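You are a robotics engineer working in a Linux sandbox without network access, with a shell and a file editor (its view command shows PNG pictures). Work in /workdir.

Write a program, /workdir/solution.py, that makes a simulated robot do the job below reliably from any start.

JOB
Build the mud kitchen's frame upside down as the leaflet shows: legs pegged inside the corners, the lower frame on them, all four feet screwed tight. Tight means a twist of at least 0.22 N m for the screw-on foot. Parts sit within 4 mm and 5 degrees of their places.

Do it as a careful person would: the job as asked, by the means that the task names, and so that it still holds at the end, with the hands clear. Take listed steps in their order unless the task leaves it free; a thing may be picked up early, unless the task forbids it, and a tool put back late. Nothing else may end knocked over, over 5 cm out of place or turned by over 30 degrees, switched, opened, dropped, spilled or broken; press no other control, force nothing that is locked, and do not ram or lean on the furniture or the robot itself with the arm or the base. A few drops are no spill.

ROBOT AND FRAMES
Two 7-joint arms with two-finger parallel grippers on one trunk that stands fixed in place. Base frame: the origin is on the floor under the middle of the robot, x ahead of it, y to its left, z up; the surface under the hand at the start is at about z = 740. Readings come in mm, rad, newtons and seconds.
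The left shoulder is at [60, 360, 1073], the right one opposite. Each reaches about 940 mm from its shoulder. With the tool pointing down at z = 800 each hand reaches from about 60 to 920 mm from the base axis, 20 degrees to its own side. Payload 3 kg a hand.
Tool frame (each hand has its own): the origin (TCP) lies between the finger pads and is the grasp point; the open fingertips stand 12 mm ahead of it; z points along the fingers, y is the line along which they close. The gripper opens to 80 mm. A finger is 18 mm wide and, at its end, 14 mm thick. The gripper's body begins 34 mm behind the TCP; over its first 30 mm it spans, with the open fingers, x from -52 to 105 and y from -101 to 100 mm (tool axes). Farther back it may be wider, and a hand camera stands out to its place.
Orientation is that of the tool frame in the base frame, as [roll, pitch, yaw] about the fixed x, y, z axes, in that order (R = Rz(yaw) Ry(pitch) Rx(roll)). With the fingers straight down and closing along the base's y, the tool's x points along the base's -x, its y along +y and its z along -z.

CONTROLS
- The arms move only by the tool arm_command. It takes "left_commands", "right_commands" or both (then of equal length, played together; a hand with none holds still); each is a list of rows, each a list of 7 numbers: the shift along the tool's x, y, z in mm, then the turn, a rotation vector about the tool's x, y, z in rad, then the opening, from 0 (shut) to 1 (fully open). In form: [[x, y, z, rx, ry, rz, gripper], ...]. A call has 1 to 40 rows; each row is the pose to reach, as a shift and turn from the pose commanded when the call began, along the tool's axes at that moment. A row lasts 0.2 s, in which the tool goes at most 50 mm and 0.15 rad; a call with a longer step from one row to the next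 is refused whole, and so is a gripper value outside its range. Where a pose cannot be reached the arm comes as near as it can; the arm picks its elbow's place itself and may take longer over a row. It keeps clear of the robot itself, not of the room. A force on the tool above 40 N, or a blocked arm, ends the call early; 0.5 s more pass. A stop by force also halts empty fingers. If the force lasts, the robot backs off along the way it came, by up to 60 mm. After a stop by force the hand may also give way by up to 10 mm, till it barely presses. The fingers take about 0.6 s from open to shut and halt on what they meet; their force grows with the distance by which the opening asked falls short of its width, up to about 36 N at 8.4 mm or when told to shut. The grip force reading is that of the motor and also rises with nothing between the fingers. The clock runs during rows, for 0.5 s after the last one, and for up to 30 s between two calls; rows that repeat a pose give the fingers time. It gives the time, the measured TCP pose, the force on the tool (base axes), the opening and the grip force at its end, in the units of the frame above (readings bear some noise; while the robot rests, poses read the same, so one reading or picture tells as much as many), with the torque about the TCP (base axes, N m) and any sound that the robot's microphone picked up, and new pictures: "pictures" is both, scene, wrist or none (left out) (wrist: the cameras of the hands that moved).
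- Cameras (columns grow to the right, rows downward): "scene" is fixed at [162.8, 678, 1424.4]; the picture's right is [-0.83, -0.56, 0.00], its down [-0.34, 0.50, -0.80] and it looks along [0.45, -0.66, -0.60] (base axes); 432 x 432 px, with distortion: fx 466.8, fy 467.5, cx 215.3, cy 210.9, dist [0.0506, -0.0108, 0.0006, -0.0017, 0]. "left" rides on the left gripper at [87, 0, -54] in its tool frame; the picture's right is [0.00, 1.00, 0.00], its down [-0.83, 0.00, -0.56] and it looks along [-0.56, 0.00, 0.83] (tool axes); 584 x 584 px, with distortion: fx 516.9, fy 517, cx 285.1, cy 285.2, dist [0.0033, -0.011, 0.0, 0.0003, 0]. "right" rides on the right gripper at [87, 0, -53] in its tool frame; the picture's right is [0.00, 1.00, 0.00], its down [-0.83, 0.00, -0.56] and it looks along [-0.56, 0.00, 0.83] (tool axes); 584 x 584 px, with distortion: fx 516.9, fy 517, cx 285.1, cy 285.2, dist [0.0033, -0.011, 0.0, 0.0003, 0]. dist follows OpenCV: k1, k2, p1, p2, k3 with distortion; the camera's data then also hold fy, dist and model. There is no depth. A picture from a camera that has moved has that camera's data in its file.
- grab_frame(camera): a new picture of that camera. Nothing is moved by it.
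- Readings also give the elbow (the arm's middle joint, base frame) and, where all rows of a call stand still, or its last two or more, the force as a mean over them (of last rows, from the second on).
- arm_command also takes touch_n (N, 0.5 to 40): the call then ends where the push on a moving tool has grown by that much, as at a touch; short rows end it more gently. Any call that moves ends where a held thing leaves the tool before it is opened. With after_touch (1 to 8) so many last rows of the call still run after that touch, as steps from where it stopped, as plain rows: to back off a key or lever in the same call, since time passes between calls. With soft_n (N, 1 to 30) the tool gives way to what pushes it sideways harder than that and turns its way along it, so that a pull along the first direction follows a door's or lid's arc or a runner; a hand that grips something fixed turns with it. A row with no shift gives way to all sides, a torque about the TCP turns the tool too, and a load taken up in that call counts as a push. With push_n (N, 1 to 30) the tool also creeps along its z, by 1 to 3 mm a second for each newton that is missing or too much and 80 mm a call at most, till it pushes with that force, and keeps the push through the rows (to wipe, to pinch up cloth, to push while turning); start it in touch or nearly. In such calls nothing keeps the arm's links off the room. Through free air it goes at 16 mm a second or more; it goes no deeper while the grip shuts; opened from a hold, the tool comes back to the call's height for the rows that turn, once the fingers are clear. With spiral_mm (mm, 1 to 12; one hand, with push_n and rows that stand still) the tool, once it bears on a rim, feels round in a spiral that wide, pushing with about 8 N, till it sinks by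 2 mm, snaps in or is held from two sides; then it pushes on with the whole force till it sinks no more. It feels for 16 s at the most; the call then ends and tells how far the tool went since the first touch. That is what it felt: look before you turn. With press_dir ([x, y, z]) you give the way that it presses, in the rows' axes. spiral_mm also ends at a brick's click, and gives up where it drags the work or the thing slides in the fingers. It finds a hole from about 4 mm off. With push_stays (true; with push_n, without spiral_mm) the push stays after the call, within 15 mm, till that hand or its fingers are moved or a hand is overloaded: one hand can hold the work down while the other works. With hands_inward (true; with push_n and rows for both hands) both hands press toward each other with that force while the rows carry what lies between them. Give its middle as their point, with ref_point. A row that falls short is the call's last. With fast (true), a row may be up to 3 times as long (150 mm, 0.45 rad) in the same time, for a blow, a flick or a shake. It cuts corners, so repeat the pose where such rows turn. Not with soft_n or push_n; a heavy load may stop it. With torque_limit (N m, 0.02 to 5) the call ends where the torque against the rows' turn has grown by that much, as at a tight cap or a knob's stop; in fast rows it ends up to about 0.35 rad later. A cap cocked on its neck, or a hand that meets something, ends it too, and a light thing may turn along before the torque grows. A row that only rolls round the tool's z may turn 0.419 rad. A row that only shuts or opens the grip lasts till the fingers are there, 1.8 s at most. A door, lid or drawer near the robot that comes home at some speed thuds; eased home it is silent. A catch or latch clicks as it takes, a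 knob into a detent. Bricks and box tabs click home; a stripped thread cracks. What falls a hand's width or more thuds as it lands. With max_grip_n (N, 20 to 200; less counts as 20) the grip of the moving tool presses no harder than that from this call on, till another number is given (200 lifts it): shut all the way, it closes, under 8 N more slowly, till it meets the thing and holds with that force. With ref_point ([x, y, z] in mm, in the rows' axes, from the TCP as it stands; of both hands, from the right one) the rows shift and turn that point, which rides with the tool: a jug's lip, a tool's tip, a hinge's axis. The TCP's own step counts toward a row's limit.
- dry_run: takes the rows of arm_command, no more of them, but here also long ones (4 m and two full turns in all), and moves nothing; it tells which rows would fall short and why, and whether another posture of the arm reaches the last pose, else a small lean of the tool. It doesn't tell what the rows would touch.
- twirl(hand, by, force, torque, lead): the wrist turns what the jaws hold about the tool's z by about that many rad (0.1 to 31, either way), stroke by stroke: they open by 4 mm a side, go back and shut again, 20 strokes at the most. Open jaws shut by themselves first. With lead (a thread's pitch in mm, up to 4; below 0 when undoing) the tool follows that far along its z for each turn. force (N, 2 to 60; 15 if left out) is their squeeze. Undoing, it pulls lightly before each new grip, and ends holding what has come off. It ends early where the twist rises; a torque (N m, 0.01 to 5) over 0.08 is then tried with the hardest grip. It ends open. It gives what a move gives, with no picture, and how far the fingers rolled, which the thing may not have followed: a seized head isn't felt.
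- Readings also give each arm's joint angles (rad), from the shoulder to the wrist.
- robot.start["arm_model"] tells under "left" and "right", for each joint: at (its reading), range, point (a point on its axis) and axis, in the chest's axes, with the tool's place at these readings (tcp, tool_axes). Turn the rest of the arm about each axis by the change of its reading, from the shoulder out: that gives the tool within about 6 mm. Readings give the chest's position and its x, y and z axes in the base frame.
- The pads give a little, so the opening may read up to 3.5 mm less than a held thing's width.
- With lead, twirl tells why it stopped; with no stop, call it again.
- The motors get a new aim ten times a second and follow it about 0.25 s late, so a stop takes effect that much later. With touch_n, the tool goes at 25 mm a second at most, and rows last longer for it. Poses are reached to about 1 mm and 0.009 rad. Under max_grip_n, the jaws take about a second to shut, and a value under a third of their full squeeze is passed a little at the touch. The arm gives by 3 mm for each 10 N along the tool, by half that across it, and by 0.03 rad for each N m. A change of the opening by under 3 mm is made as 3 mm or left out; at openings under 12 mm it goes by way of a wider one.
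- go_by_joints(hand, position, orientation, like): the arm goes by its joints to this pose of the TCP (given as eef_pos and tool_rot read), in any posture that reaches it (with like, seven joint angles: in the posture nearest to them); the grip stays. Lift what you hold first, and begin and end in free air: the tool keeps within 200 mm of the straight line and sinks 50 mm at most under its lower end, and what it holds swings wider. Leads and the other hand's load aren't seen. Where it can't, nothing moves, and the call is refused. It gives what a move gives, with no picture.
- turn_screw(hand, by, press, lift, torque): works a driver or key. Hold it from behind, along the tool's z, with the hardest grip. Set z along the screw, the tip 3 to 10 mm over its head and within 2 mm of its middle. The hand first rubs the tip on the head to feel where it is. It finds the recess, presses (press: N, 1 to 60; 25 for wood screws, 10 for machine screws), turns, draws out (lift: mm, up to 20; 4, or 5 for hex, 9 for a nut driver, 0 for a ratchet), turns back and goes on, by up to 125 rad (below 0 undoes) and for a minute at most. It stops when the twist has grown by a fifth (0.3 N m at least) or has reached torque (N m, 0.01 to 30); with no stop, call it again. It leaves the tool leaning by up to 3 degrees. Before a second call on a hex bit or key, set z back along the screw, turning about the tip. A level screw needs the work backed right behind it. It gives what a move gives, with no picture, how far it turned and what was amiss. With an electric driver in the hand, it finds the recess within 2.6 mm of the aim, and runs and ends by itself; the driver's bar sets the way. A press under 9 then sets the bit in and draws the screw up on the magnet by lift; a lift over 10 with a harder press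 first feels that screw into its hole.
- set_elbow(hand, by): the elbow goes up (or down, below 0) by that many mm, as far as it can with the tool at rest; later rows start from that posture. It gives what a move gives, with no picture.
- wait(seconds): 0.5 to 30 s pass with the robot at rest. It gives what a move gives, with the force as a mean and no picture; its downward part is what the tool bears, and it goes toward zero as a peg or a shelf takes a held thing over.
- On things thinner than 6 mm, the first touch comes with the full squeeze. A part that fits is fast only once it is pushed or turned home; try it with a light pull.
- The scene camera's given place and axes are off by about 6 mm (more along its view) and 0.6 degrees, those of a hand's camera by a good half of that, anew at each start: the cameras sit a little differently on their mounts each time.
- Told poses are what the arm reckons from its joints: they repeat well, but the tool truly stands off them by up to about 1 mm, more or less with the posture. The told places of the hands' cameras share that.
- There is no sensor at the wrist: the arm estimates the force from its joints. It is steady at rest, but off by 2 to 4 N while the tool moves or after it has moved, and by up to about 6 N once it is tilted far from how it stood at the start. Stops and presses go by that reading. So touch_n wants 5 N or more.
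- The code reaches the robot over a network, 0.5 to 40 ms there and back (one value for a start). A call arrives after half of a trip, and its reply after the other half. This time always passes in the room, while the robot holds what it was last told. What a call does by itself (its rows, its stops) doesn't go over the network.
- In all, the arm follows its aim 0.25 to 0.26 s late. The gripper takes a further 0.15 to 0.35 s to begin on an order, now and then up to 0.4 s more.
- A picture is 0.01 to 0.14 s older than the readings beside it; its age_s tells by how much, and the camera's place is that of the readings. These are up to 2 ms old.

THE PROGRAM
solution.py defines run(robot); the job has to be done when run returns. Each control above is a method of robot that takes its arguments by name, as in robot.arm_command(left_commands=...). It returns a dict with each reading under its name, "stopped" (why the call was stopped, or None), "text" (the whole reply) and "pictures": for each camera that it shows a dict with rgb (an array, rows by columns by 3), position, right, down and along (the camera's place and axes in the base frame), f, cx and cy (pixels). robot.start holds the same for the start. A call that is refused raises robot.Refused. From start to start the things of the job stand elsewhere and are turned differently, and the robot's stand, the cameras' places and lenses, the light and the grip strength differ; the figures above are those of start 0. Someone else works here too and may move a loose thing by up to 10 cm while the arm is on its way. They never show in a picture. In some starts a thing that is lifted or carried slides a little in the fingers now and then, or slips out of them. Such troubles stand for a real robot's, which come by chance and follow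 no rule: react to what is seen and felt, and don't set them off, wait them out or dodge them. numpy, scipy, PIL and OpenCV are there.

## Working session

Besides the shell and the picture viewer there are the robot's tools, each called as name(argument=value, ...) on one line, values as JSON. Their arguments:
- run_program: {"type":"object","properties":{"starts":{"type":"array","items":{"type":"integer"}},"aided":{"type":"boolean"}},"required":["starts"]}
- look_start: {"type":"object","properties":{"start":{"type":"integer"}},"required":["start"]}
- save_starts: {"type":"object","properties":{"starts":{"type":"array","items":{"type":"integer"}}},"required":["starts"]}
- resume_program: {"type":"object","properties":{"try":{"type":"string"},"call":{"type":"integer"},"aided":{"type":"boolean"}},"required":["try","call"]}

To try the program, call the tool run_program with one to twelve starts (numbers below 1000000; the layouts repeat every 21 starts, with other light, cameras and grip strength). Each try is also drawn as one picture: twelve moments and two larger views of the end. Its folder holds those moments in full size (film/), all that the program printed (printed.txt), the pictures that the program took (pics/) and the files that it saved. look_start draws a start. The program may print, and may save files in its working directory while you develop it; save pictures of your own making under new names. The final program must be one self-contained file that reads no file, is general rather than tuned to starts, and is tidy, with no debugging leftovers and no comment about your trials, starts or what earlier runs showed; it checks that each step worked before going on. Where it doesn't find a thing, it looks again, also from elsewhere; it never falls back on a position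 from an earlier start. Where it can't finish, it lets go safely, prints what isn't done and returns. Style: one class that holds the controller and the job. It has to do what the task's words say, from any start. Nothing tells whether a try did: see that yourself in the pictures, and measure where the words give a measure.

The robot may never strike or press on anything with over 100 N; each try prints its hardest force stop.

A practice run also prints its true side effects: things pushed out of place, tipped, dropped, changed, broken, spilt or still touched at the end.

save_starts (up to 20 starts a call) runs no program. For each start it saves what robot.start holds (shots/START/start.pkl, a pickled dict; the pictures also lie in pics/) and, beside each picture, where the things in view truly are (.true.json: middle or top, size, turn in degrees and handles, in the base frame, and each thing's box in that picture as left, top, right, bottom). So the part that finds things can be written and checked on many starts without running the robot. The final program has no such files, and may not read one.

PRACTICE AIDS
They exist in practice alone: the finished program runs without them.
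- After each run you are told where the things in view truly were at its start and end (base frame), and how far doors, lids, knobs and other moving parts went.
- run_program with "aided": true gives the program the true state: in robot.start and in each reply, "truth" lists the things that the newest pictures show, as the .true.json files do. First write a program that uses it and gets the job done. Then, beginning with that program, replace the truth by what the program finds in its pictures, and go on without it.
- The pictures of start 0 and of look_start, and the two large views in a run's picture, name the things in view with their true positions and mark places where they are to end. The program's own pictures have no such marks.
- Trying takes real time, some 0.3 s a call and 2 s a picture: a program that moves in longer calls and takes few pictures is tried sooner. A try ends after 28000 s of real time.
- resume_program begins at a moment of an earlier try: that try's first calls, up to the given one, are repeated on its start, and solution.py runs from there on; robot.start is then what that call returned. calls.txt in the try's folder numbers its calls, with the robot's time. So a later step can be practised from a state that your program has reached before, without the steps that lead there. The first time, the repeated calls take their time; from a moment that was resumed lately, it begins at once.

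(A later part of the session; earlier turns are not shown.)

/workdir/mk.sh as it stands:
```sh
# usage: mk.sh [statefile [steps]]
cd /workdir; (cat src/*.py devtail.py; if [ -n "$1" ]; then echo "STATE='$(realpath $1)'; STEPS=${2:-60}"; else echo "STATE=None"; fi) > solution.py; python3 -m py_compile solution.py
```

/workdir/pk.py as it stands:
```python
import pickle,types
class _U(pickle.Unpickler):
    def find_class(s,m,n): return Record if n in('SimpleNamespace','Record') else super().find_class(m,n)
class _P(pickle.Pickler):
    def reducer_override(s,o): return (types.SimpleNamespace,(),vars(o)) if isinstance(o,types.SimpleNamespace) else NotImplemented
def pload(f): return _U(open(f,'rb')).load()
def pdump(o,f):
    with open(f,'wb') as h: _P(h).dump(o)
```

View /workdir/tmp/a.png

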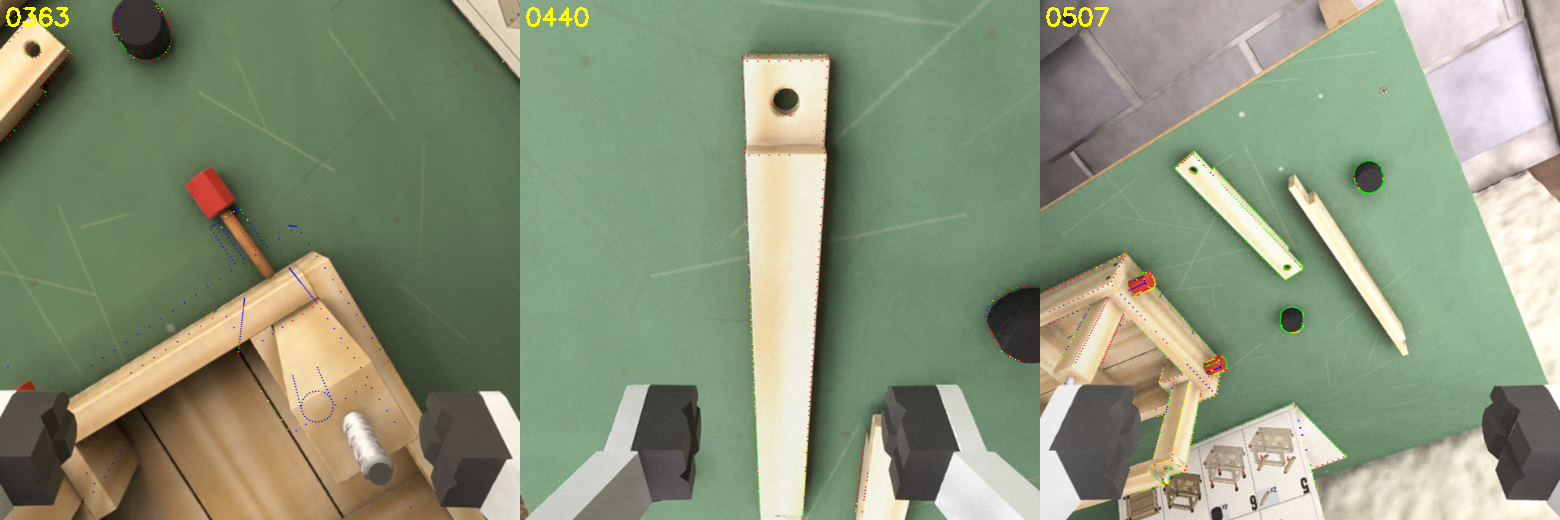

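```bash
cd /workdir; grep -h INSPECT runs/023_*/log.txt runs/022_*/log.txt | python3 -c "
import sys,re,numpy as np
np.set_printoptions(precision=2,suppress=True,linewidth=170)
D={}
for l in sys.stdin:
    k=l[8:].split(' [')[0]; v=[float(x) for x in re.findall(r'-?\d+\.?\d*(?:e-?\d+)?',l)]
    D.setdefault(k,[]).append(v[3:])
for k,v in D.items():
    v=np.array(v); print(k,len(v)); print('  min',v.min(0)); print('  max',v.max(0)); print('  mean',v.mean(0),'\n  sd',v.std(0), 'q',np.sort(v[:,-1])[:4])
"; for s in 4 7 8; do grep -h "rub_down" runs/023_start$s/log.txt | sed -E 's/; the commanded.*//; s/F changed by as much as was asked//; s/\((right|left) hand\)//' | cut -c1-130 | sed -n '3,4p;11,12p;15,16p'; done
```

```text
leg 36
  min [-4.29 -3.66 -3.19 -0.74 -0.73 -0.87  0.8 ]
  max [2.96 3.93 2.74 0.51 1.05 0.92 0.96]
  mean [-0.13 -0.33 -0.94 -0.01 -0.03  0.07  0.87] 
  sd [1.59 1.54 1.5  0.28 0.41 0.48 0.05] q [0.8  0.81 0.81 0.81]
peg 36
  min [-0.96 -2.04 -2.66 -0.07 -0.12 -0.23  0.41]
  max [0.15 1.93 0.99 0.07 0.17 0.23 0.69]
  mean [-0.56 -0.22 -0.33  0.01 -0.02 -0.02  0.53] 
  sd [0.24 1.29 0.74 0.03 0.08 0.11 0.07] q [0.41 0.43 0.43 0.43]
long rail 17
  min [-1.35 -1.52 -3.8  -0.16 -1.94 -0.23  0.79]
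  max [1.36 1.23 6.78 0.45 2.96 0.26 0.99]
  mean [-0.21  0.02  0.1   0.03 -0.08  0.    0.91] 
  sd [0.79 0.76 2.9  0.16 0.97 0.13 0.07] q [0.79 0.79 0.81 0.86]
short rail 16
  min [-2.45 -0.98 -3.29 -0.25 -0.94 -0.5   0.5 ]
  max [1.81 1.54 4.06 0.36 2.21 0.86 1.  ]
  mean [-0.71  0.32 -0.61 -0.    0.24  0.02  0.86] 
  sd [1.   0.79 1.84 0.14 0.78 0.32 0.16] q [0.5  0.53 0.71 0.72]
foot 28
  min [-2.57 -2.54 -2.58 -0.23 -0.15 -0.03  0.14]
  max [2.36 1.77 0.6  0.25 0.23 0.02 0.95]
  mean [-0.   -0.56 -0.94  0.01 -0.   -0.    0.84] 
  sd [1.22 1.03 0.69 0.11 0.09 0.01 0.19] q [0.14 0.19 0.84 0.84]
r().inspect(hand,seat); log('INSPECT',seat.kind,seat.p,*seat.offset)
 1
  min []
  max []
 #389 624s rub_down<fit_rail l n1 p[781.3, 149.8, 935.2] F[0.2, 1.2, 1.7] w29.5   
 #390 625s rub_down<fit_rail l n1 p[781.6, 149.4, 935.2] F[-0.7, 2.1, 3.6] w29.5 {'touch_n': 7}  
 #448 699s rub_down<fit_rail l n1 p[675.1, 230.7, 933.6] F[0.9, 0.2, 1.8] w29.5   
 #449 700s rub_down<fit_rail l n1 p[674.7, 230.8, 933.6] F[1.3, -0.2, 6.1] w29.5 {'touch_n': 7}  
 #452 702s rub_down<fit_rail l n2 p[676.7, 230.1, 933.8] F[-1.9, 1.3, 11.3] w29.5   
 #453 703s rub_down<fit_rail l n1 p[676.4, 230.1, 933.7] F[-2.1, 1.2, 13.5] w29.5 {'touch_n': 7}  
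 #319 502s rub_down<fit_rail r n1 p[650.8, -94.7, 936.0] F[-0.9, 1.4, 4.0] w29.7   
 #320 503s rub_down<fit_rail r n1 p[651.5, -94.6, 935.8] F[-1.0, 2.4, 5.4] w29.7 {'touch_n': 7}  
 #379 573s rub_down<fit_rail r n2 p[519.8, -110.7, 940.8] F[1.6, 0.7, 1.2] w29.4   
 #380 574s rub_down<fit_rail r n3 p[520.4, -110.8, 935.9] F[0.9, -1.2, 6.9] w29.4 {'touch_n': 7}  
 #383 577s rub_down<fit_rail r n1 p[521.3, -110.4, 935.6] F[1.3, -0.3, 6.6] w29.4   
 #384 578s rub_down<fit_rail r n1 p[521.9, -110.9, 935.7] F[-0.2, -0.5, 8.1] w29.4 {'touch_n': 7}  
 #359 540s rub_down<fit_rail l n1 p[526.7, 103.5, 933.8] F[-1.3, -1.3, 5.1] w29.6   
 #360 541s rub_down<fit_rail l n1 p[527.4, 103.0, 934.2] F[-1.4, -0.4, 5.7] w29.6 {'touch_n': 7}  
 #418 606s rub_down<fit_rail r n2 p[545.4, -141.1, 935.0] F[0.9, 3.0, 5.2] w29.2   
 #419 607s rub_down<fit_rail r n1 p[544.7, -141.4, 935.1] F[1.4, 3.5, 4.4] w29.2 {'touch_n': 7}  
 #422 610s rub_down<fit_rail r n2 p[547.5, -141.8, 935.3] F[-1.4, 1.6, 7.8] w29.2   
 #423 610s rub_down<fit_rail r n1 p[547.0, -141.4, 935.3] F[-1.0, 0.2, 9.7] w29.2 {'touch_n': 7}  Traceback (most recent call last):
  File "<string>", line 9, in <module>
    v=np.array(v); print(k,len(v)); print('  min',v.min(0)); print('  max',v.max(0)); print('  mean',v.mean(0),'\n  sd',v.std(0), 'q',np.sort(v[:,-1])[:4])
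                                                                                                                                              ~^^^^^^
IndexError: index -1 is out of bounds for axis 1 with size 0
```

```bash
cd /workdir; wc -l src/*.py devtail.py mk.sh; cat src/00_head.py
```

```text
  291 src/00_head.py
  214 src/10_motion.py
  185 src/20_vision.py
  238 src/30_find.py
  242 src/40_plan.py
  184 src/50_handle.py
  240 src/60_job.py
   20 src/70_run.py
   65 devtail.py
    2 mk.sh
 1681 total
"""Builds the mud kitchen's frame upside down: legs, pegs, long rails, short rails, feet.

Lengths are in mm and angles in rad. A pose is a place p and a rotation matrix R in the base frame.
Parts are found in the hand cameras' pictures by colour, and measured by fitting their edges.
"""
import functools
import itertools
from types import SimpleNamespace

import cv2
import numpy as np
from scipy import ndimage
from scipy.optimize import linear_sum_assignment
from scipy.spatial.transform import Rotation

HANDS = ('left', 'right')
SENSE = {'left': -1, 'right': 1}
X, Y, Z = np.eye(3)
DOWN = np.diag([-1.0, 1.0, -1.0])
DEG = np.pi / 180
NOTHING = np.zeros((0, 5, 3))

TABLE = 740.0
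FRAME_TOP, FRAME_FLOOR = 66.0, 10.0
SOCKET_X, SOCKET_Y = 148.5, 88.5
LEG_WOOD, LEG_TIP, LEG_HOLE = 170.0, 199.0, 30.0
PEG_HEAD, PEG_SHAFT = 27.3, 56.0
FOOT_HEIGHT, THREAD_PITCH = 20.3, 1.25
RAIL_LEVEL, RAIL_GRIP = 189.0, 61.0
FRAME_LIFT = 32.0
RAIL_HALF = {'long rail': SOCKET_X + 15, 'short rail': SOCKET_Y + 15}

UPPER_ARM, FOREARM, FOREARM_BEND, WRIST_OFFSET, HAND_LENGTH = 326.6, 392.8, 0.2116, 88.0, 207.0
SPANS = 250.0, UPPER_ARM + FOREARM - 8


class Record(SimpleNamespace):
    """Named values. Two records are equal only if they are the same one."""

    __eq__, __ne__, __hash__ = object.__eq__, object.__ne__, object.__hash__


def turn(vector):
    return Rotation.from_rotvec(vector).as_matrix()


def turn_of(R):
    return Rotation.from_matrix(R).as_rotvec()


def unit(v):
    return v / np.maximum(np.linalg.norm(v, axis=-1, keepdims=True), 1e-9)


def wrap(angle, period=2 * np.pi):
    return (angle + period / 2) % period - period / 2


def heading(v):
    return np.arctan2(v[1], v[0])


def pose_in(outer, p, R):
    """Poses given in the frame of something, in the base frame."""
    return outer.p + p @ outer.R.T, outer.R @ R


def aim(yaw, tilt=0.0):
    """The tool pointing down, turned by yaw, with its tip swung by tilt away from its camera."""
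    return turn(Z * yaw) @ turn(-Y * tilt) @ DOWN


def prism(outline, low, high, axis=2, smooth=False):
    """A convex solid: a counter-clockwise outline drawn out along an axis."""
    outline = np.asarray(outline, float)
    count = len(outline)
    corners = np.vstack([np.c_[outline, np.full(count, end)] for end in (low, high)])
    along = np.roll(outline, -1, 0) - outline
    normals = np.vstack([unit(np.c_[along[:, 1], -along[:, 0], np.zeros(count)]), -Z, Z])
    corners, normals = np.roll(corners, axis + 1, 1), np.roll(normals, axis + 1, 1)
    return Record(corners=corners, normals=normals, offsets=(corners @ normals.T).max(0), smooth=smooth)


def box(xs, ys, zs):
    (x0, x1), (y0, y1) = sorted(xs), sorted(ys)
    return prism([(x0, y0), (x1, y0), (x1, y1), (x0, y1)], *sorted(zs))


def rod(radius, low, high, axis=2, sides=16):
    angles = (np.arange(sides) + 0.5) * 2 * np.pi / sides
    outline = np.c_[np.cos(angles), np.sin(angles)] * radius / (np.cos(np.pi / sides) if sides < 16 else 0.99)
    return prism(outline, low, high, axis, smooth=sides >= 16)


def depth_in(solids, points):
    """How deep each point lies in the solids; below zero outside them."""
    return np.max([(s.offsets - points @ s.normals.T).min(-1) for s in solids], 0)


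def blocks_of(solids):
    """The solids' bounding blocks. A block is 5 rows: its three axes, its middle and its half sizes."""
    bounds = [(s.corners.min(0), s.corners.max(0)) for s in solids]
    return np.array([np.vstack([np.eye(3), (low + high) / 2, (high - low) / 2]) for low, high in bounds])


def blocks_at(blocks, p, R):
    """The blocks carried to one pose or to many."""
    moved = blocks[:, :4] @ np.swapaxes(R, -1, -2)[..., None, :, :]
    moved[..., 3, :] += p[..., None, :]
    return np.concatenate([moved, np.broadcast_to(blocks[:, 4:], moved[..., :1, :].shape)], -2)


def gaps(moving, fixed, far=60.0):
    """For each set of moving blocks, how near it comes to the fixed ones; below zero if they overlap."""
    if len(moving) > 150:
        return np.concatenate([gaps(moving[i:i + 150], fixed, far) for i in range(0, len(moving), 150)])
    offset = fixed[:, 3] - moving[:, :, None, 3]
    spans = [(np.abs(b[..., :3, :]) * b[..., 4, :, None]).sum(-2) for b in (moving, fixed)]
    i, j, k = np.nonzero((np.abs(offset) - spans[0][:, :, None] - spans[1]).max(-1) < far)
    a, b = moving[i, j], fixed[k]
    crossed = np.cross(a[:, :3, None], b[:, None, :3]).reshape(-1, 9, 3)
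    axes = np.concatenate([a[:, :3], b[:, :3], unit(crossed)], 1)
    extent = sum((np.abs(axes @ c[:, :3].transpose(0, 2, 1)) * c[:, None, 4]).sum(2) for c in (a, b))
    apart = np.abs((axes * offset[i, j, k][:, None]).sum(2)) - extent
    apart[np.linalg.norm(axes, axis=2) < 0.5] = -np.inf
    result = np.full(len(moving), far)
    np.minimum.at(result, i, apart.max(1))
    return result


def shape(solids, holes=(), step=5.0):
    """The solids with sample points on their outer edges and on the rims of their holes."""
    samples = []
    for solid in solids:
        count = len(solid.corners) // 2
        for i in range(count):
            j = (i + 1) % count
            edges = [(i, j, i, count), (count + i, count + j, i, count + 1)]
            if not solid.smooth:
                edges.append((j, count + j, i, j))
            for a, b, first, second in edges:
                a, b = solid.corners[a], solid.corners[b]
                pieces = max(2, round(np.linalg.norm(b - a) / step))
                for t in (np.arange(pieces) + 0.5) / pieces:
                    samples.append([a + t * (b - a), unit(b - a), solid.normals[first], solid.normals[second]])
    samples = np.array(samples)
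    points, _, first, second = samples.transpose(1, 0, 2)
    covered = [depth_in(solids, points + 0.4 * first * a + 0.4 * second * b) > 0 for a, b in ((1, -1), (-1, 1))]
    samples = list(samples[~np.any(covered, 0)])
    for centre, normal, radius in holes:
        across = np.roll(normal, 1)
        for angle in np.arange(12) * np.pi / 6:
            spoke = turn(normal * angle) @ across
            samples.append([centre + radius * spoke, np.cross(normal, spoke), normal, normal])
    corners = np.vstack([s.corners for s in solids])
    return Record(solids=solids, holes=holes, samples=np.array(samples), blocks=blocks_of(solids),
                  corners=corners, bounds=box(*zip(corners.min(0), corners.max(0))))


def part_shapes():
    signs = list(itertools.product((1, -1), repeat=2))
    walls = (FRAME_FLOOR, FRAME_TOP)
    frame = [box((-180, 180), (-120, 120), (0, FRAME_FLOOR)), box((-8, 8), (-104, 104), walls)]
    for s in (1, -1):
        frame += [box((-180, 180), (104 * s, 120 * s), walls), box((164 * s, 180 * s), (-104, 104), walls)]
    for s, t in signs:
        frame += [box((119 * s, 164 * s), (59 * t, 73 * t), walls), box((119 * s, 133 * s), (73 * t, 104 * t), walls)]
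    peg_holes = [(np.array([180 * s, SOCKET_Y * t, FRAME_FLOOR + LEG_HOLE]), X * s, 4.8) for s, t in signs]
    shapes = {
        'frame': shape(frame, peg_holes, step=8.0),
        'leg': shape([box((-15, 15), (-15, 15), (0, LEG_WOOD)), rod(4, LEG_WOOD, LEG_TIP)],
                     [(np.array([15 * s, 0, LEG_HOLE]), X * s, 4.8) for s in (1, -1)], step=4.0),
        'peg': shape([rod(10.62, -PEG_HEAD, 0, axis=0, sides=8), rod(4, 0, PEG_SHAFT - 4, axis=0),
                      rod(2, PEG_SHAFT - 0.5, PEG_SHAFT, axis=0)], step=2.5),
        'foot': shape([rod(16.9, 0, 17, sides=24), rod(15, 17, FOOT_HEIGHT, sides=24)]),
    }
    for kind, tongue in (('long rail', (-9, 0)), ('short rail', (0, 9))):
        half = RAIL_HALF[kind]
        solids = [box((31 - half, half - 31), (-15, 15), (-9, 9))]
        solids += [box((s * (half - 31), s * half), (-15, 15), tongue) for s in (1, -1)]
        holes = [(np.array([s * (half - 15), 0, z]), Z * t, 4.8) for s in (1, -1) for z, t in zip(tongue, (-1, 1))]
        shapes[kind] = shape(solids, holes, step=4.0)
    shapes['leaflet'] = shape([prism([(1, -95), (261, 55), (260, 57), (0, -93)], -210, 210, axis=1),
                               box((-93, 95), (-210, 210), (0, 1))], step=12.0)
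    board = blocks_of([box((-5, 30), (-215, 215), (5, 310))])
    shapes['leaflet'].blocks = blocks_at(board, -95 * X, turn(Y * 30 * DEG))
    return shapes


@functools.lru_cache(256)
def hand_solids(opening):
    """The two fingers and then the rest of the hand, in the tool frame."""
    half = opening / 2
    solids = [box((-9.5, 9.5), (s * half, s * (half + 15)), (-10, 12)) for s in (1, -1)]
    solids += [box((-11, 11), (s * half, s * (half + 27)), (-34, -10)) for s in (1, -1)]
    return solids + [box((-24, 24), (-101, 101), (-100, -34)), box((-53, -24), (-21, 21), (-85, -41)),
                     box((24, 100), (-17, 17), (-100, -47)), box((100, 113), (-17, 17), (-85, -53)),
                     box((-48, 48), (-92, 92), (-140, -100)), box((-50, 50), (-50, 50), (-300, -140))]


def grasp_set(kind, width, opening, fitting, fetching):
    """Tool poses in the part's frame: first those with which it can be fitted, then those that only fetch it.

    Each group lists points, yaws and tilts. Grasps in which the hand would meet the part are left out.
    """
    groups = [list(itertools.product(*group)) for group in fitting + fetching]
    points, yaws, tilts = (np.array(column, float) for column in zip(*itertools.chain(*groups)))
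    turns = np.array([aim(yaw * DEG, tilt * DEG) for yaw, tilt in zip(yaws, tilts)])
    fits = np.arange(len(points)) < sum(map(len, groups[:len(fitting)]))
    kept = fits | (gaps(blocks_at(hand_blocks(opening)[4:], points, turns), SHAPES[kind].blocks) > 3)
    aside = np.linalg.norm(points[:, :2], axis=1) if 'rail' in kind else np.abs(points[:, 2] - points[0, 2])
    cost = 0.06 * aside + 12 * DEG * np.abs(tilts - tilts[0]) * fits
    return Record(width=width, opening=opening, p=points[kept], R=turns[kept], fits=fits[kept], cost=cost[kept])


def part_grasps():
    quarters, halves, slight = range(0, 360, 90), (0, 180), range(-45, 46, 15)
    grasps = {
        'frame': grasp_set('frame', 16, 50, [([(0, 0, 52)], (90, 270), [0])], [([(0, 0, 54)], (90, 270), (-15, 15))]),
        'leg': grasp_set('leg', 29.7, 50, [([(0, 0, 168)], quarters, [0]), ([(0, 0, 165)], quarters, (-30, -15, 15, 30))],
                         [([(0, 0, 160), (0, 0, 135), (0, 0, 100)], quarters, range(-150, 151, 15))]),
        'peg': grasp_set('peg', 21, 42, [([(-15, 0, 4.5)], [0], (20, 14))], [([(-14, 0, 2)], halves, slight)]),
        'foot': grasp_set('foot', 32.5, 50, [([(0, 0, 15.5)], range(0, 360, 15), [0])],
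                          [([(0, 0, 10)], range(0, 360, 15), range(-165, 181, 15))]),
    }
    for kind, half in RAIL_HALF.items():
        inner = half - 15 - RAIL_GRIP
        grasps[kind] = grasp_set(kind, 29.6, 42, [([(-inner, 0, 6)], [0], [0]), ([(inner, 0, 6)], [180], [0])],
                                 [([(x, 0, 4) for x in np.linspace(42 - half, half - 42, 7)], halves, slight)])
    return grasps


def frame_seats():
    """Where each part belongs, in the frame's axes, and by which turns it looks the same there."""
    seats = []
    for s in (1, -1):
        seats += [('long rail', (0, SOCKET_Y * s, RAIL_LEVEL), 0, 2), ('short rail', (SOCKET_X * s, 0, RAIL_LEVEL), 90, 2)]
        for y in (SOCKET_Y, -SOCKET_Y):
            seats += [('leg', (SOCKET_X * s, y, FRAME_FLOOR), 0, 2), ('foot', (SOCKET_X * s, y, RAIL_LEVEL + 9), 0, 4),
                      ('peg', (180 * s, y, FRAME_FLOOR + LEG_HOLE), 90 + 90 * s, 1)]
    return [Record(kind=kind, p=np.array(p, float), R=turn(Z * yaw * DEG), part=None,
                   alike=turn(Z * np.arange(count)[:, None] * 2 * np.pi / count)) for kind, p, yaw, count in seats]


class Setback(Exception):
    """A step didn't work; the text tells how."""


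@functools.lru_cache(256)
def hand_blocks(opening):
    return blocks_of(hand_solids(opening))


SHAPES = part_shapes()
GRASPS = part_grasps()
BUILT = np.concatenate([blocks_of([SHAPES['frame'].bounds])]
                       + [blocks_at(SHAPES[seat.kind].blocks, seat.p, seat.R) for seat in frame_seats()])
UNKNOWN, GREEN, WOOD, RED, BLACK, PALE = range(6)
LOOKS = {'frame': [(box((-180, 180), (-120, 120), (0, FRAME_TOP)), WOOD)],
         'long rail': [(box((-163, 163), (-15, 15), (-9, 9)), WOOD)],
         'leg': [(SHAPES['leg'].solids[0], WOOD)],
         'short rail': [(box((-103, 103), (-15, 15), (-9, 9)), WOOD)],
         'peg': [(SHAPES['peg'].solids[0], RED), (rod(5, 0, PEG_SHAFT, axis=0), WOOD)],
         'foot': [(rod(17, 0, FOOT_HEIGHT), BLACK)],
         'leaflet': [(box((-95, 95), (-210, 210), (0, 20)), None)]}
CELL = 3.0
WORKSPACE = (300, 1260), (-860, 860)
ORDER = ('leg', 'peg', 'long rail', 'short rail', 'foot')
COUNT = {'frame': 1, 'long rail': 2, 'leg': 4, 'short rail': 2, 'peg': 4, 'foot': 4}
UPRIGHT, FLIPPED, ON_SIDE, ON_FACE = turn(np.array([(0, 0, 0), (180, 0, 0), (90, 0, 0), (0, 90, 0)]) * DEG)
RESTS = {'frame': [UPRIGHT], 'long rail': [UPRIGHT, FLIPPED, ON_SIDE], 'leg': [UPRIGHT, ON_SIDE],
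         'short rail': [UPRIGHT, FLIPPED, ON_SIDE], 'peg': [UPRIGHT], 'foot': [UPRIGHT, ON_SIDE]}
ON_TABLE = [5, 5, 0.1, 0.001, 0.001, 0.1]
WRIST_BLOCKS = blocks_of([box((-50, 90), (-54, 54), (-54, 54))])
FOREARM_BLOCKS = blocks_of([box((-130, 50), (30, 134), (-52, 52)), box((-270, -130), (-30, 115), (-56, 56)),
                            box((-440, -220), (-85, 85), (-60, 130))])

SURVEY = [(550, -50, 30), (350, 50, 30), (650, 50, 60), (550, 350, 60), (550, 450, -90), (650, 450, -60),
          (650, 650, -30), (400, 600, -30)]
UNSEEN = blocks_of([box((380, 1200), (-800, 800), (TABLE, TABLE + 225))])
CAMERA_PLACE, CAMERA_AXIS = np.array([86.6, 0, -53.5]), np.array([-0.562, 0, 0.827])
IN_HAND = {'frame': [1, 2, 0.5, 0.005, 0.01, 0.01], 'leg': [2, 2, 1, 0.02, 0.02, 0.02],
           'peg': [0.01, 2, 0.01, 0.0001, 0.0001, 0.0001], 'foot': [2, 2, 0.05, 0.0005, 0.0005, 0.0001],
           'long rail': [1, 2, 0.3, 0.005, 0.02, 0.03], 'short rail': [1, 2, 0.3, 0.005, 0.02, 0.03]}
SLID = [4, 2, 4, 0.02, 0.1, 0.02]
PROBES = 2.2 * np.array([(0, 0, 0), (1, 0, 0), (-1, 0, 0), (0, 1, 0), (0, -1, 0), (1, 1, 0), (-1, -1, 0), (1, -1, 0),
                         (-1, 1, 0), (0, 2, 0), (0, -2, 0)])
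STROKE, FOOT_TWIST = 5.3, 0.38
MOST_STEPS, MOST_SETBACKS = 90, 6
```

```bash
cd /workdir; cat src/10_motion.py src/20_vision.py
```

```text
class Builder:
    """The controller and the job."""

    def __init__(self, robot):
        self.robot = robot
        self.now = robot.start
        self.arms = robot.start['arm_model']
        self.shoulder = {hand: np.add(self.arms[hand]['point'][0], robot.start['chest position']) for hand in HANDS}
        self.opening = {hand: self.width(hand) for hand in HANDS}
        self.mount = {hand: np.zeros(6) for hand in HANDS}
        self.bias = {hand: np.zeros(3) for hand in HANDS}
        self.held = {hand: None for hand in HANDS}
        self.table_tint = {}
        self.parts = []
        self.table_top = self.table_area = None
        self.frame = None
        self.seats = frame_seats()
        self.work_pose = None
        self.failures = []
        self.unseen = UNSEEN
        self.attempt = None

    # ---------------------------------------------------------------- readings and plain moves

    def tool(self, hand):
        return (self.now[hand + '_eef_pos'] + self.bias[hand],
                Rotation.from_euler('xyz', self.now[hand + '_tool_rot']).as_matrix())

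    def width(self, hand):
        return float(self.now[hand + '_grip_width'])

    def take(self, reply):
        """Keeps a reply's readings, and lets what the hands hold ride along."""
        self.now = reply
        for hand, part in self.held.items():
            if part is not None:
                p, R = self.tool(hand)
                part.p, part.R = p + R @ part.in_hand[0], R @ part.in_hand[1]
        return reply['stopped']

    def rows(self, hand, places, turns):
        p, R = self.tool(hand)
        opening = np.full(len(places), np.clip(self.opening[hand] / 80, 0, 1))
        return np.c_[(places - p) @ R, turn_of(R.T @ turns), opening].tolist()

    def follow(self, hand, places, turns, **options):
        """Runs through the poses, one a row. Returns why the arm stopped early, if it did."""
        while len(places):
            swing = np.linalg.norm(turn_of(self.tool(hand)[1].T @ turns[:40]), axis=1)
            count = int(np.argmax(np.r_[swing, np.inf] > 2.9))
            rows = self.rows(hand, places[:count], turns[:count])
            stopped = self.take(self.robot.arm_command(**{hand + '_commands': rows}, **options))
            if stopped:
                return stopped
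            places, turns = places[count:], turns[count:]
        return None

    @staticmethod
    def line(start, end, step=42.0, spin=0.0):
        """Poses from start to end, at most step apart; spin is the part of the turn that is about the vertical."""
        (p0, R0), (p1, R1) = start, end
        rest = turn_of(R0.T @ turn(-Z * spin) @ R1)
        count = int(max(np.linalg.norm(p1 - p0) / step, (np.linalg.norm(rest) + abs(spin)) / 0.135)) + 1
        t = np.arange(1, count + 1)[:, None] / count
        return p0 + t * (p1 - p0), turn(t * spin * Z) @ R0 @ turn(t * rest)

    def move(self, hand, p, R=None, step=42.0, **options):
        here = self.tool(hand)
        return self.follow(hand, *self.line(here, (p, here[1] if R is None else R), step), **options)

    def shift(self, hand, by, step=42.0, **options):
        return self.move(hand, self.tool(hand)[0] + by, step=step, **options)

    def set_jaws(self, hand, opening, **options):
        self.opening[hand] = opening
        return self.shift(hand, np.zeros(3), **options)

    # ---------------------------------------------------------------- reach and room

    def posture(self, hand, p, R):
        """The elbow-up posture at one pose or many. Its slack, in mm, is below zero where the arm can't do it."""
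        shoulder = self.shoulder[hand]
        z = R[..., 2]
        flange = p - HAND_LENGTH * z
        forearm = (flange - shoulder) * (1, 1, 0)
        for _ in range(8):
            out = unit(forearm - z * (forearm * z).sum(-1, keepdims=True))
            wrist = flange - WRIST_OFFSET * out
            span = np.linalg.norm(wrist - shoulder, axis=-1, keepdims=True)
            ahead = (wrist - shoulder) / span
            above = unit(Z - ahead * ahead[..., 2:])
            length = span.clip(200, UPPER_ARM + FOREARM)
            lift = np.arccos(np.clip((UPPER_ARM ** 2 + length ** 2 - FOREARM ** 2) / (2 * UPPER_ARM * length), -1, 1))
            elbow = shoulder + UPPER_ARM * (ahead * np.cos(lift) + above * np.sin(lift))
            dip = np.arcsin(UPPER_ARM * np.sin(lift) / FOREARM) - FOREARM_BEND
            forearm = ahead * np.cos(dip) - above * np.sin(dip)
        bend = np.arccos(np.clip((forearm * z).sum(-1), -1, 1))
        low, high = self.twist_range(hand)
        twist = np.arctan2((out * R[..., 1]).sum(-1), -(out * R[..., 0]).sum(-1))
        twist = wrap(twist - (low + high) / 2) + (low + high) / 2
        span = span[..., 0]
        slack = np.min([SPANS[1] - span, span - SPANS[0], 300 * (bend - 0.25),
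                        300 * (twist - low - 0.12), 300 * (high - 0.12 - twist),
                        300 * ((unit(out * (1, 1, 0)) * ahead).sum(-1) - 0.2)], 0)
        return Record(slack=slack, span=span, twist=twist, forearm=forearm, wrist=wrist, out=out,
                      azimuth=np.arctan2(out[..., 1], out[..., 0]))

    def within_reach(self, hand, p, R):
        """The place, shifted level toward or away from the shoulder as far as the arm's length asks."""
        span = self.posture(hand, p, R).span
        return p + unit((self.shoulder[hand] - p) * (1, 1, 0)) * 1.1 * (span - np.clip(span, SPANS[0] + 5, SPANS[1] - 10))

    def arm_blocks(self, hand, places, turns, opening):
        """The blocks that hand, wrist and forearm fill at these poses."""
        posture = self.posture(hand, places, turns)
        inward = np.cross(posture.out, turns[..., 2]) * SENSE[hand]
        blocks = [blocks_at(hand_blocks(round(opening)), places, turns)]
        for shape_blocks, along in ((WRIST_BLOCKS, posture.out), (FOREARM_BLOCKS, posture.forearm)):
            blocks.append(blocks_at(shape_blocks, posture.wrist, np.stack([along, inward, np.cross(along, inward)], -1)))
        return np.concatenate(blocks, 1)

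    def obstacles(self, without=(), parts=None):
        blocks = [blocks_at(SHAPES[part.kind].blocks, part.p, part.R)
                  for part in (self.parts if parts is None else parts) if part not in without]
        return np.concatenate(blocks + [NOTHING])

    def room(self, hand, places, turns):
        """How clear the arm and its load stay of all else at each of these poses."""
        other = self.other(hand)
        fixed = self.obstacles(without=[self.held[hand]])
        p, R = self.tool(other)
        fixed = np.concatenate([fixed, self.unseen, self.arm_blocks(other, p[None], R[None], self.width(other))[0]])
        moving = self.arm_blocks(hand, places, turns, max(self.width(hand), self.opening[hand]))
        part = self.held[hand]
        if part is not None:
            load = blocks_at(SHAPES[part.kind].blocks, places + turns @ part.in_hand[0], turns @ part.in_hand[1])
            moving = np.concatenate([moving, load], 1)
        return np.minimum(gaps(moving, fixed), self.headroom(moving))

    @staticmethod
    def headroom(blocks):
        """How far each set of blocks stays above the table."""
        return (blocks[..., 3, 2] - (np.abs(blocks[..., :3, 2]) * blocks[..., 4, :]).sum(-1)).min(-1) - TABLE

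    @staticmethod
    def other(hand):
        return HANDS[1 - HANDS.index(hand)]

    def twist_range(self, hand):
        return np.sort(np.multiply(self.arms[hand]['range'][6], SENSE[hand]))

    def upright(self, hand, p, twist):
        """The tool pointing down, as near to the place as the arm reaches, with the wrist rolled so."""
        p = self.within_reach(hand, p, DOWN)
        return p, turn(Z * (self.posture(hand, p, DOWN).twist - twist)) @ DOWN

    def detours(self, hand, start, goal):
        """Lists of poses that lead from start to goal, the low and direct ones first."""
        yield [start, goal]
        ends, low = (start, goal), max(start[0][2], goal[0][2])
        twists = np.clip([self.posture(hand, *end).twist for end in ends], *(self.twist_range(hand) + (0.5, -0.5)))
        for by_hub, height in itertools.product((False, True), np.arange(low, max(low + 1, 1220), 30)):
            hub = [self.upright(hand, np.array([500, -250 * SENSE[hand], height]), twist) for twist in twists] * by_hub
            first, last = ((self.within_reach(hand, np.r_[p[:2], height], R), R) for p, R in ends)
            yield [start, first, *hub, last, goal]
            if max(R[2, 2] for _, R in ends) > -0.99:
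                rise, fall = ((np.r_[p[:2], min(height, p[2] + 30)], R) for p, R in ends)
                first, last = (self.upright(hand, np.r_[p[:2], height], twist) for (p, _), twist in zip(ends, twists))
                yield [start, rise, first, *hub, last, fall, goal]

    def route(self, hand, goal):
        """The poses of a clear way from here to the goal, or None. Only near its ends may it be tight."""
        def poses(stops, step):
            pieces = [self.line(a, b, step, self.spin(hand, a, b)) for a, b in zip(stops, stops[1:])]
            return [np.concatenate(x) for x in zip(*pieces)]

        start, narrow = self.tool(hand), None
        ends = np.array([start[0], goal[0]]), np.array([start[1], goal[1]])
        near_ends = np.minimum(self.room(hand, *ends) - 1, 6)
        slack = min(0, self.posture(hand, *ends).slack.min()) - 4
        for stops in self.detours(hand, start, goal):
            places, turns = poses(stops, 12.0)
            if self.posture(hand, places, turns).slack.min() > slack:
                needed = np.min([room + 0.25 * np.linalg.norm((places - p)[:, :2], axis=1)
                                 + 25 * np.linalg.norm(turn_of(R.T @ turns), axis=1)
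                                 for room, p, R in zip(near_ends, *ends)], 0)
                room = self.room(hand, places, turns)
                if np.all(room > np.minimum(needed, 22)):
                    return poses(stops, 42.0)
                if narrow is None and np.all(room > np.minimum(needed, 9)):
                    narrow = poses(stops, 25.0)
        return narrow

    def spin(self, hand, start, end):
        """The turn about the vertical from start to end, the way round that the wrist allows."""
        a, b = self.posture(hand, *start), self.posture(hand, *end)
        expected = b.azimuth - a.azimuth - (b.twist - a.twist)
        return expected + wrap(heading(end[1][:, 1]) - heading(start[1][:, 1]) - expected)

    def travel(self, hand, p, R):
        """Goes through free air to the pose. Tells whether it got there."""
        way = self.route(hand, (p, R))
        if way is None or self.follow(hand, *way):
            return False
        here, facing = self.tool(hand)
        return np.linalg.norm(here - p) < 10 and np.linalg.norm(turn_of(facing.T @ R)) < 0.06

    def look(self, hand):
        """Takes a picture, and brings the hand's readings into line with the camera's told place."""
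        view = self.make_view(hand, self.robot.grab_frame(camera=hand)['pictures'][hand])
        p, R = self.tool(hand)
        self.bias[hand] += 0.25 * (view.told_p - p - R @ CAMERA_PLACE)
        return view

    # ---------------------------------------------------------------- pictures and edge fitting

    def make_view(self, hand, picture):
        rgb = np.ascontiguousarray(picture['rgb'][:, :, :3])
        axes = np.array([picture['right'], picture['down'], picture['along']], float).T
        left, _, right = np.linalg.svd(axes)
        lens = np.array([picture['f'], picture.get('fy', picture['f']), picture['cx'], picture['cy']], float)
        return Record(hand=hand, rgb=rgb, image=cv2.GaussianBlur(rgb, (0, 0), 0.6),
                      told_p=np.array(picture['position'], float), told_R=left @ right, lens=lens,
                      dist=np.array(picture.get('dist', np.zeros(5)), float), offset=np.zeros(6),
                      hands={h: (*self.tool(h), self.width(h)) for h in HANDS}, labels=None)

    def camera(self, view):
        """The camera's pose, corrected by what is known of its mount."""
        fix = self.mount[view.hand] + view.offset
        return view.told_p + view.told_R @ fix[:3], view.told_R @ turn(fix[3:])

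    def project(self, view, points):
        """Pixels and depths of points."""
        p, R = self.camera(view)
        local = (points - p) @ R
        depth = local[..., 2]
        xy = np.clip(local[..., :2] / np.maximum(depth, 1.0)[..., None], -2, 2)
        x, y = xy[..., 0], xy[..., 1]
        k1, k2, p1, p2, _ = view.dist
        r2 = np.minimum(x * x + y * y, 1.0)
        gain = 1 + k1 * r2 + k2 * r2 * r2
        bent = np.stack([x * gain + 2 * p1 * x * y + p2 * (r2 + 2 * x * x),
                         y * gain + p1 * (r2 + 2 * y * y) + 2 * p2 * x * y], -1)
        return bent * view.lens[:2] + view.lens[2:], depth

    def in_picture(self, view, pixels, depth, border=3):
        rows, columns = view.rgb.shape[:2]
        return (depth > 25) & np.all((pixels > border) & (pixels < np.array([columns, rows]) - 1 - border), -1)

    @staticmethod
    def behind(solids, p, R, points, eye, margin):
        """Which points the solids at this pose, grown by margin, hide from the eye."""
        points, eye = (points - p) @ R, (eye - p) @ R
        hidden = np.zeros(len(points), bool)
        for solid in solids:
            start = points @ solid.normals.T - solid.offsets - margin
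            rate = eye @ solid.normals.T - solid.offsets - margin - start
            cross = -start / np.where(np.abs(rate) < 1e-9, 1e-9, rate)
            enter = np.where(rate <= -1e-9, cross, 0).max(1).clip(0)
            hidden |= enter < np.where(rate > -1e-9, cross, 1).min(1).clip(max=1)
        return hidden

    def hidden(self, view, points, part=None, others=None):
        """Which points are hidden by the hands, by other parts or by their own part."""
        eye = self.camera(view)[0]
        hidden = np.zeros(len(points), bool)
        if not len(points):
            return hidden
        for hand, (p, R, width) in view.hands.items():
            solids = hand_solids(round(width - 3))
            hidden |= self.behind(solids[:4] if hand == view.hand else solids, p, R, points, eye, 2.0)
        for other in self.parts if others is None else others:
            model = SHAPES[other.kind]
            if other is not part and self.behind([model.bounds], other.p, other.R, points, eye, 0.7).any():
                hidden |= self.behind(model.solids, other.p, other.R, points, eye, 0.7)
        if part is not None:
            hidden |= self.behind(SHAPES[part.kind].solids, part.p, part.R, points, eye, -0.15)
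        return hidden

    def visible_edges(self, view, part, others=None):
        """Points on the part's edges that the view shows, with the edges' directions."""
        model = SHAPES[part.kind]
        eye = (self.camera(view)[0] - part.p) @ part.R
        points, tangents, first, second = model.samples.transpose(1, 0, 2)
        sight = unit(eye - points)
        faces = np.array([(sight * first).sum(1), (sight * second).sum(1)])
        facing = faces.max(0) > 0.05
        if part.kind == 'foot':
            facing &= faces.min(0) < 0
        points, tangents = [points[facing]], [tangents[facing]]
        for solid in model.solids:
            if solid.smooth:
                low, high = (half.mean(0) for half in np.split(solid.corners, 2))
                axis, radius = solid.normals[-1], solid.offsets[0] - low @ solid.normals[0] + 0.03
                towards = eye - low - axis * ((eye - low) @ axis)
                lean = min(0.9, radius / np.linalg.norm(towards))
                line = low + (high - low) * np.linspace(0.1, 0.9, int(np.linalg.norm(high - low) / 2.5))[:, None]
                for side in (1, -1):
                    spoke = unit(towards) * lean + side * np.sqrt(1 - lean ** 2) * np.cross(axis, unit(towards))
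                    points.append(line + radius * spoke)
                    tangents.append(np.tile(axis, (len(line), 1)))
        points, tangents = np.vstack(points), np.vstack(tangents)
        world = points @ part.R.T + part.p
        shown = self.in_picture(view, *self.project(view, world), border=6)
        shown[shown] = ~self.hidden(view, world[shown], part, others)
        return points[shown], tangents[shown]

    def match_edges(self, view, part, reach, others=None):
        """Looks across each modelled edge, up to reach pixels, for the edge in the picture."""
        points, tangents = self.visible_edges(view, part, others)
        world = points @ part.R.T + part.p
        pixels, depth = self.project(view, world)
        zoom = np.clip(300 / np.median(depth), 1, 3) if len(points) else 1
        reach *= zoom
        along = unit(self.project(view, world + tangents @ part.R.T * 0.5)[0] - pixels)
        across = along[:, ::-1] * (1, -1)
        steps = np.arange(-np.ceil(reach) - 1.5, np.ceil(reach) + 1.6, 0.5)
        match = Record(view=view, part=part, points=points, tangents=tangents, across=across, zoom=zoom,
                       target=pixels, weight=np.zeros(0))
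        if not len(points):
            return match
        profile = 0
        for shift in (-1, 0, 1):
            where = (pixels + shift * along)[:, None] + across[:, None] * steps[:, None]
            profile += cv2.remap(view.image, where.astype(np.float32), None, cv2.INTER_LINEAR,
                                 borderMode=cv2.BORDER_REPLICATE) / 3.0
        change = profile[:, 2:] - profile[:, :-2]
        level = profile[:, 1:-1].mean(2, keepdims=True)
        tint = change - change.mean(2, keepdims=True)
        slope = np.sqrt((change ** 2).mean(2) + 4 * (tint ** 2).mean(2)) * np.sqrt(128 / (level[..., 0] + 20))
        middle = slope[:, 1:-1]
        peak = (middle >= slope[:, :-2]) & (middle > slope[:, 2:])
        best = (peak * np.sqrt(middle) * np.exp(-0.5 * (steps[2:-2] / reach) ** 2 / 0.6)).argmax(1)
        row = np.arange(len(points))
        before, top, after = slope[row, best], slope[row, best + 1], slope[row, best + 2]
        offset = steps[best + 2] + 0.25 * ((before - after) / np.minimum(before - 2 * top + after, -1e-3)).clip(-2, 2)
        match.target = pixels + across * offset[:, None]
        match.weight = peak[row, best] * np.clip((top - 3) / 12, 0, 1) / zoom
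        return match

    def edge_errors(self, match):
        world = match.points @ match.part.R.T + match.part.p
        return world, ((self.project(match.view, world)[0] - match.target) * match.across).sum(1)

    def fit(self, parts, views, spreads, reaches=(6, 3, 2), others=None, cameras=False):
        """Moves the parts until their edges lie on those in the views, and rates each part's fit.

        A spread tells how far its part may stray from where it is now: three shifts and three turns
        in base axes, or their covariance. With cameras, the cameras' mounts are fitted too.
        """
        blocks = [np.diag(np.square(s)) if np.ndim(s) == 1 else s for s in spreads]
        if cameras:
            blocks += [np.diag(np.square([3, 3, 3, 0.005, 0.005, 0.005]))] * 2
            blocks += [np.diag(np.square([0.4, 0.4, 0.4, 0.0004, 0.0004, 0.0004]))] * len(views)
        size = 6 * len(blocks)
        prior = np.zeros((size, size))
        for i, block in enumerate(blocks):
            prior[6 * i:6 * i + 6, 6 * i:6 * i + 6] = np.linalg.inv(block)
        state = np.zeros((len(blocks), 6))
        if cameras:
            state[len(parts):] = [self.mount[h] for h in HANDS] + [v.offset for v in views]
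        for reach in reaches:
            matches = [(i, k, self.match_edges(view, part, reach, others))
                       for i, part in enumerate(parts) for k, view in enumerate(views)]
            for scale in (0.6, 0.4, 0.3, 0.25):
                normal, gradient = prior.copy(), prior @ state.ravel()
                for i, k, match in matches:
                    if len(match.points) < 4:
                        continue
                    world, error = self.edge_errors(match)
                    eye, R = self.camera(match.view)
                    local = (world - eye) @ R
                    pull = match.across * match.view.lens[:2] / local[:, 2:]
                    pull = np.c_[pull, -(pull * local[:, :2]).sum(1) / local[:, 2]]
                    jacobian = np.c_[pull @ R.T, np.cross(world - match.part.p, pull @ R.T)]
                    used = [i]
                    if cameras:
                        by_camera = -np.c_[pull, np.cross(local, pull)]
                        jacobian = np.c_[jacobian, by_camera, by_camera]
                        used += [len(parts) + HANDS.index(match.view.hand), len(parts) + 2 + k]
                    weight = match.weight / (1 + (error / (scale * reach * match.zoom)) ** 2) ** 2
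                    index = (6 * np.array(used)[:, None] + np.arange(6)).ravel()
                    normal[np.ix_(index, index)] += jacobian.T @ (jacobian * weight[:, None])
                    gradient[index] += jacobian.T @ (weight * error)
                step = -np.linalg.solve(normal, gradient).reshape(-1, 6)
                state += step
                for part, move in zip(parts, step):
                    part.p, part.R = part.p + move[:3], turn(move[3:]) @ part.R
                if cameras:
                    self.mount = dict(zip(HANDS, state[len(parts):].copy()))
                    for view, offset in zip(views, state[len(parts) + 2:].copy()):
                        view.offset = offset
        for i, part in enumerate(parts):
            own = [match for j, _, match in matches if j == i]
            good = np.concatenate([(np.abs(self.edge_errors(m)[1]) < 1.2 * m.zoom) & (m.weight * m.zoom > 0.1)
                                   for m in own])
            lengthwise = np.concatenate([np.abs(m.tangents[:, 0]) > 0.99 for m in own])
            groups = [good[lengthwise], good[~lengthwise]] if 'rail' in part.kind else [good]
            part.support, part.quality = int(good.sum()), min(group.sum() / max(len(group), 1) for group in groups)
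```

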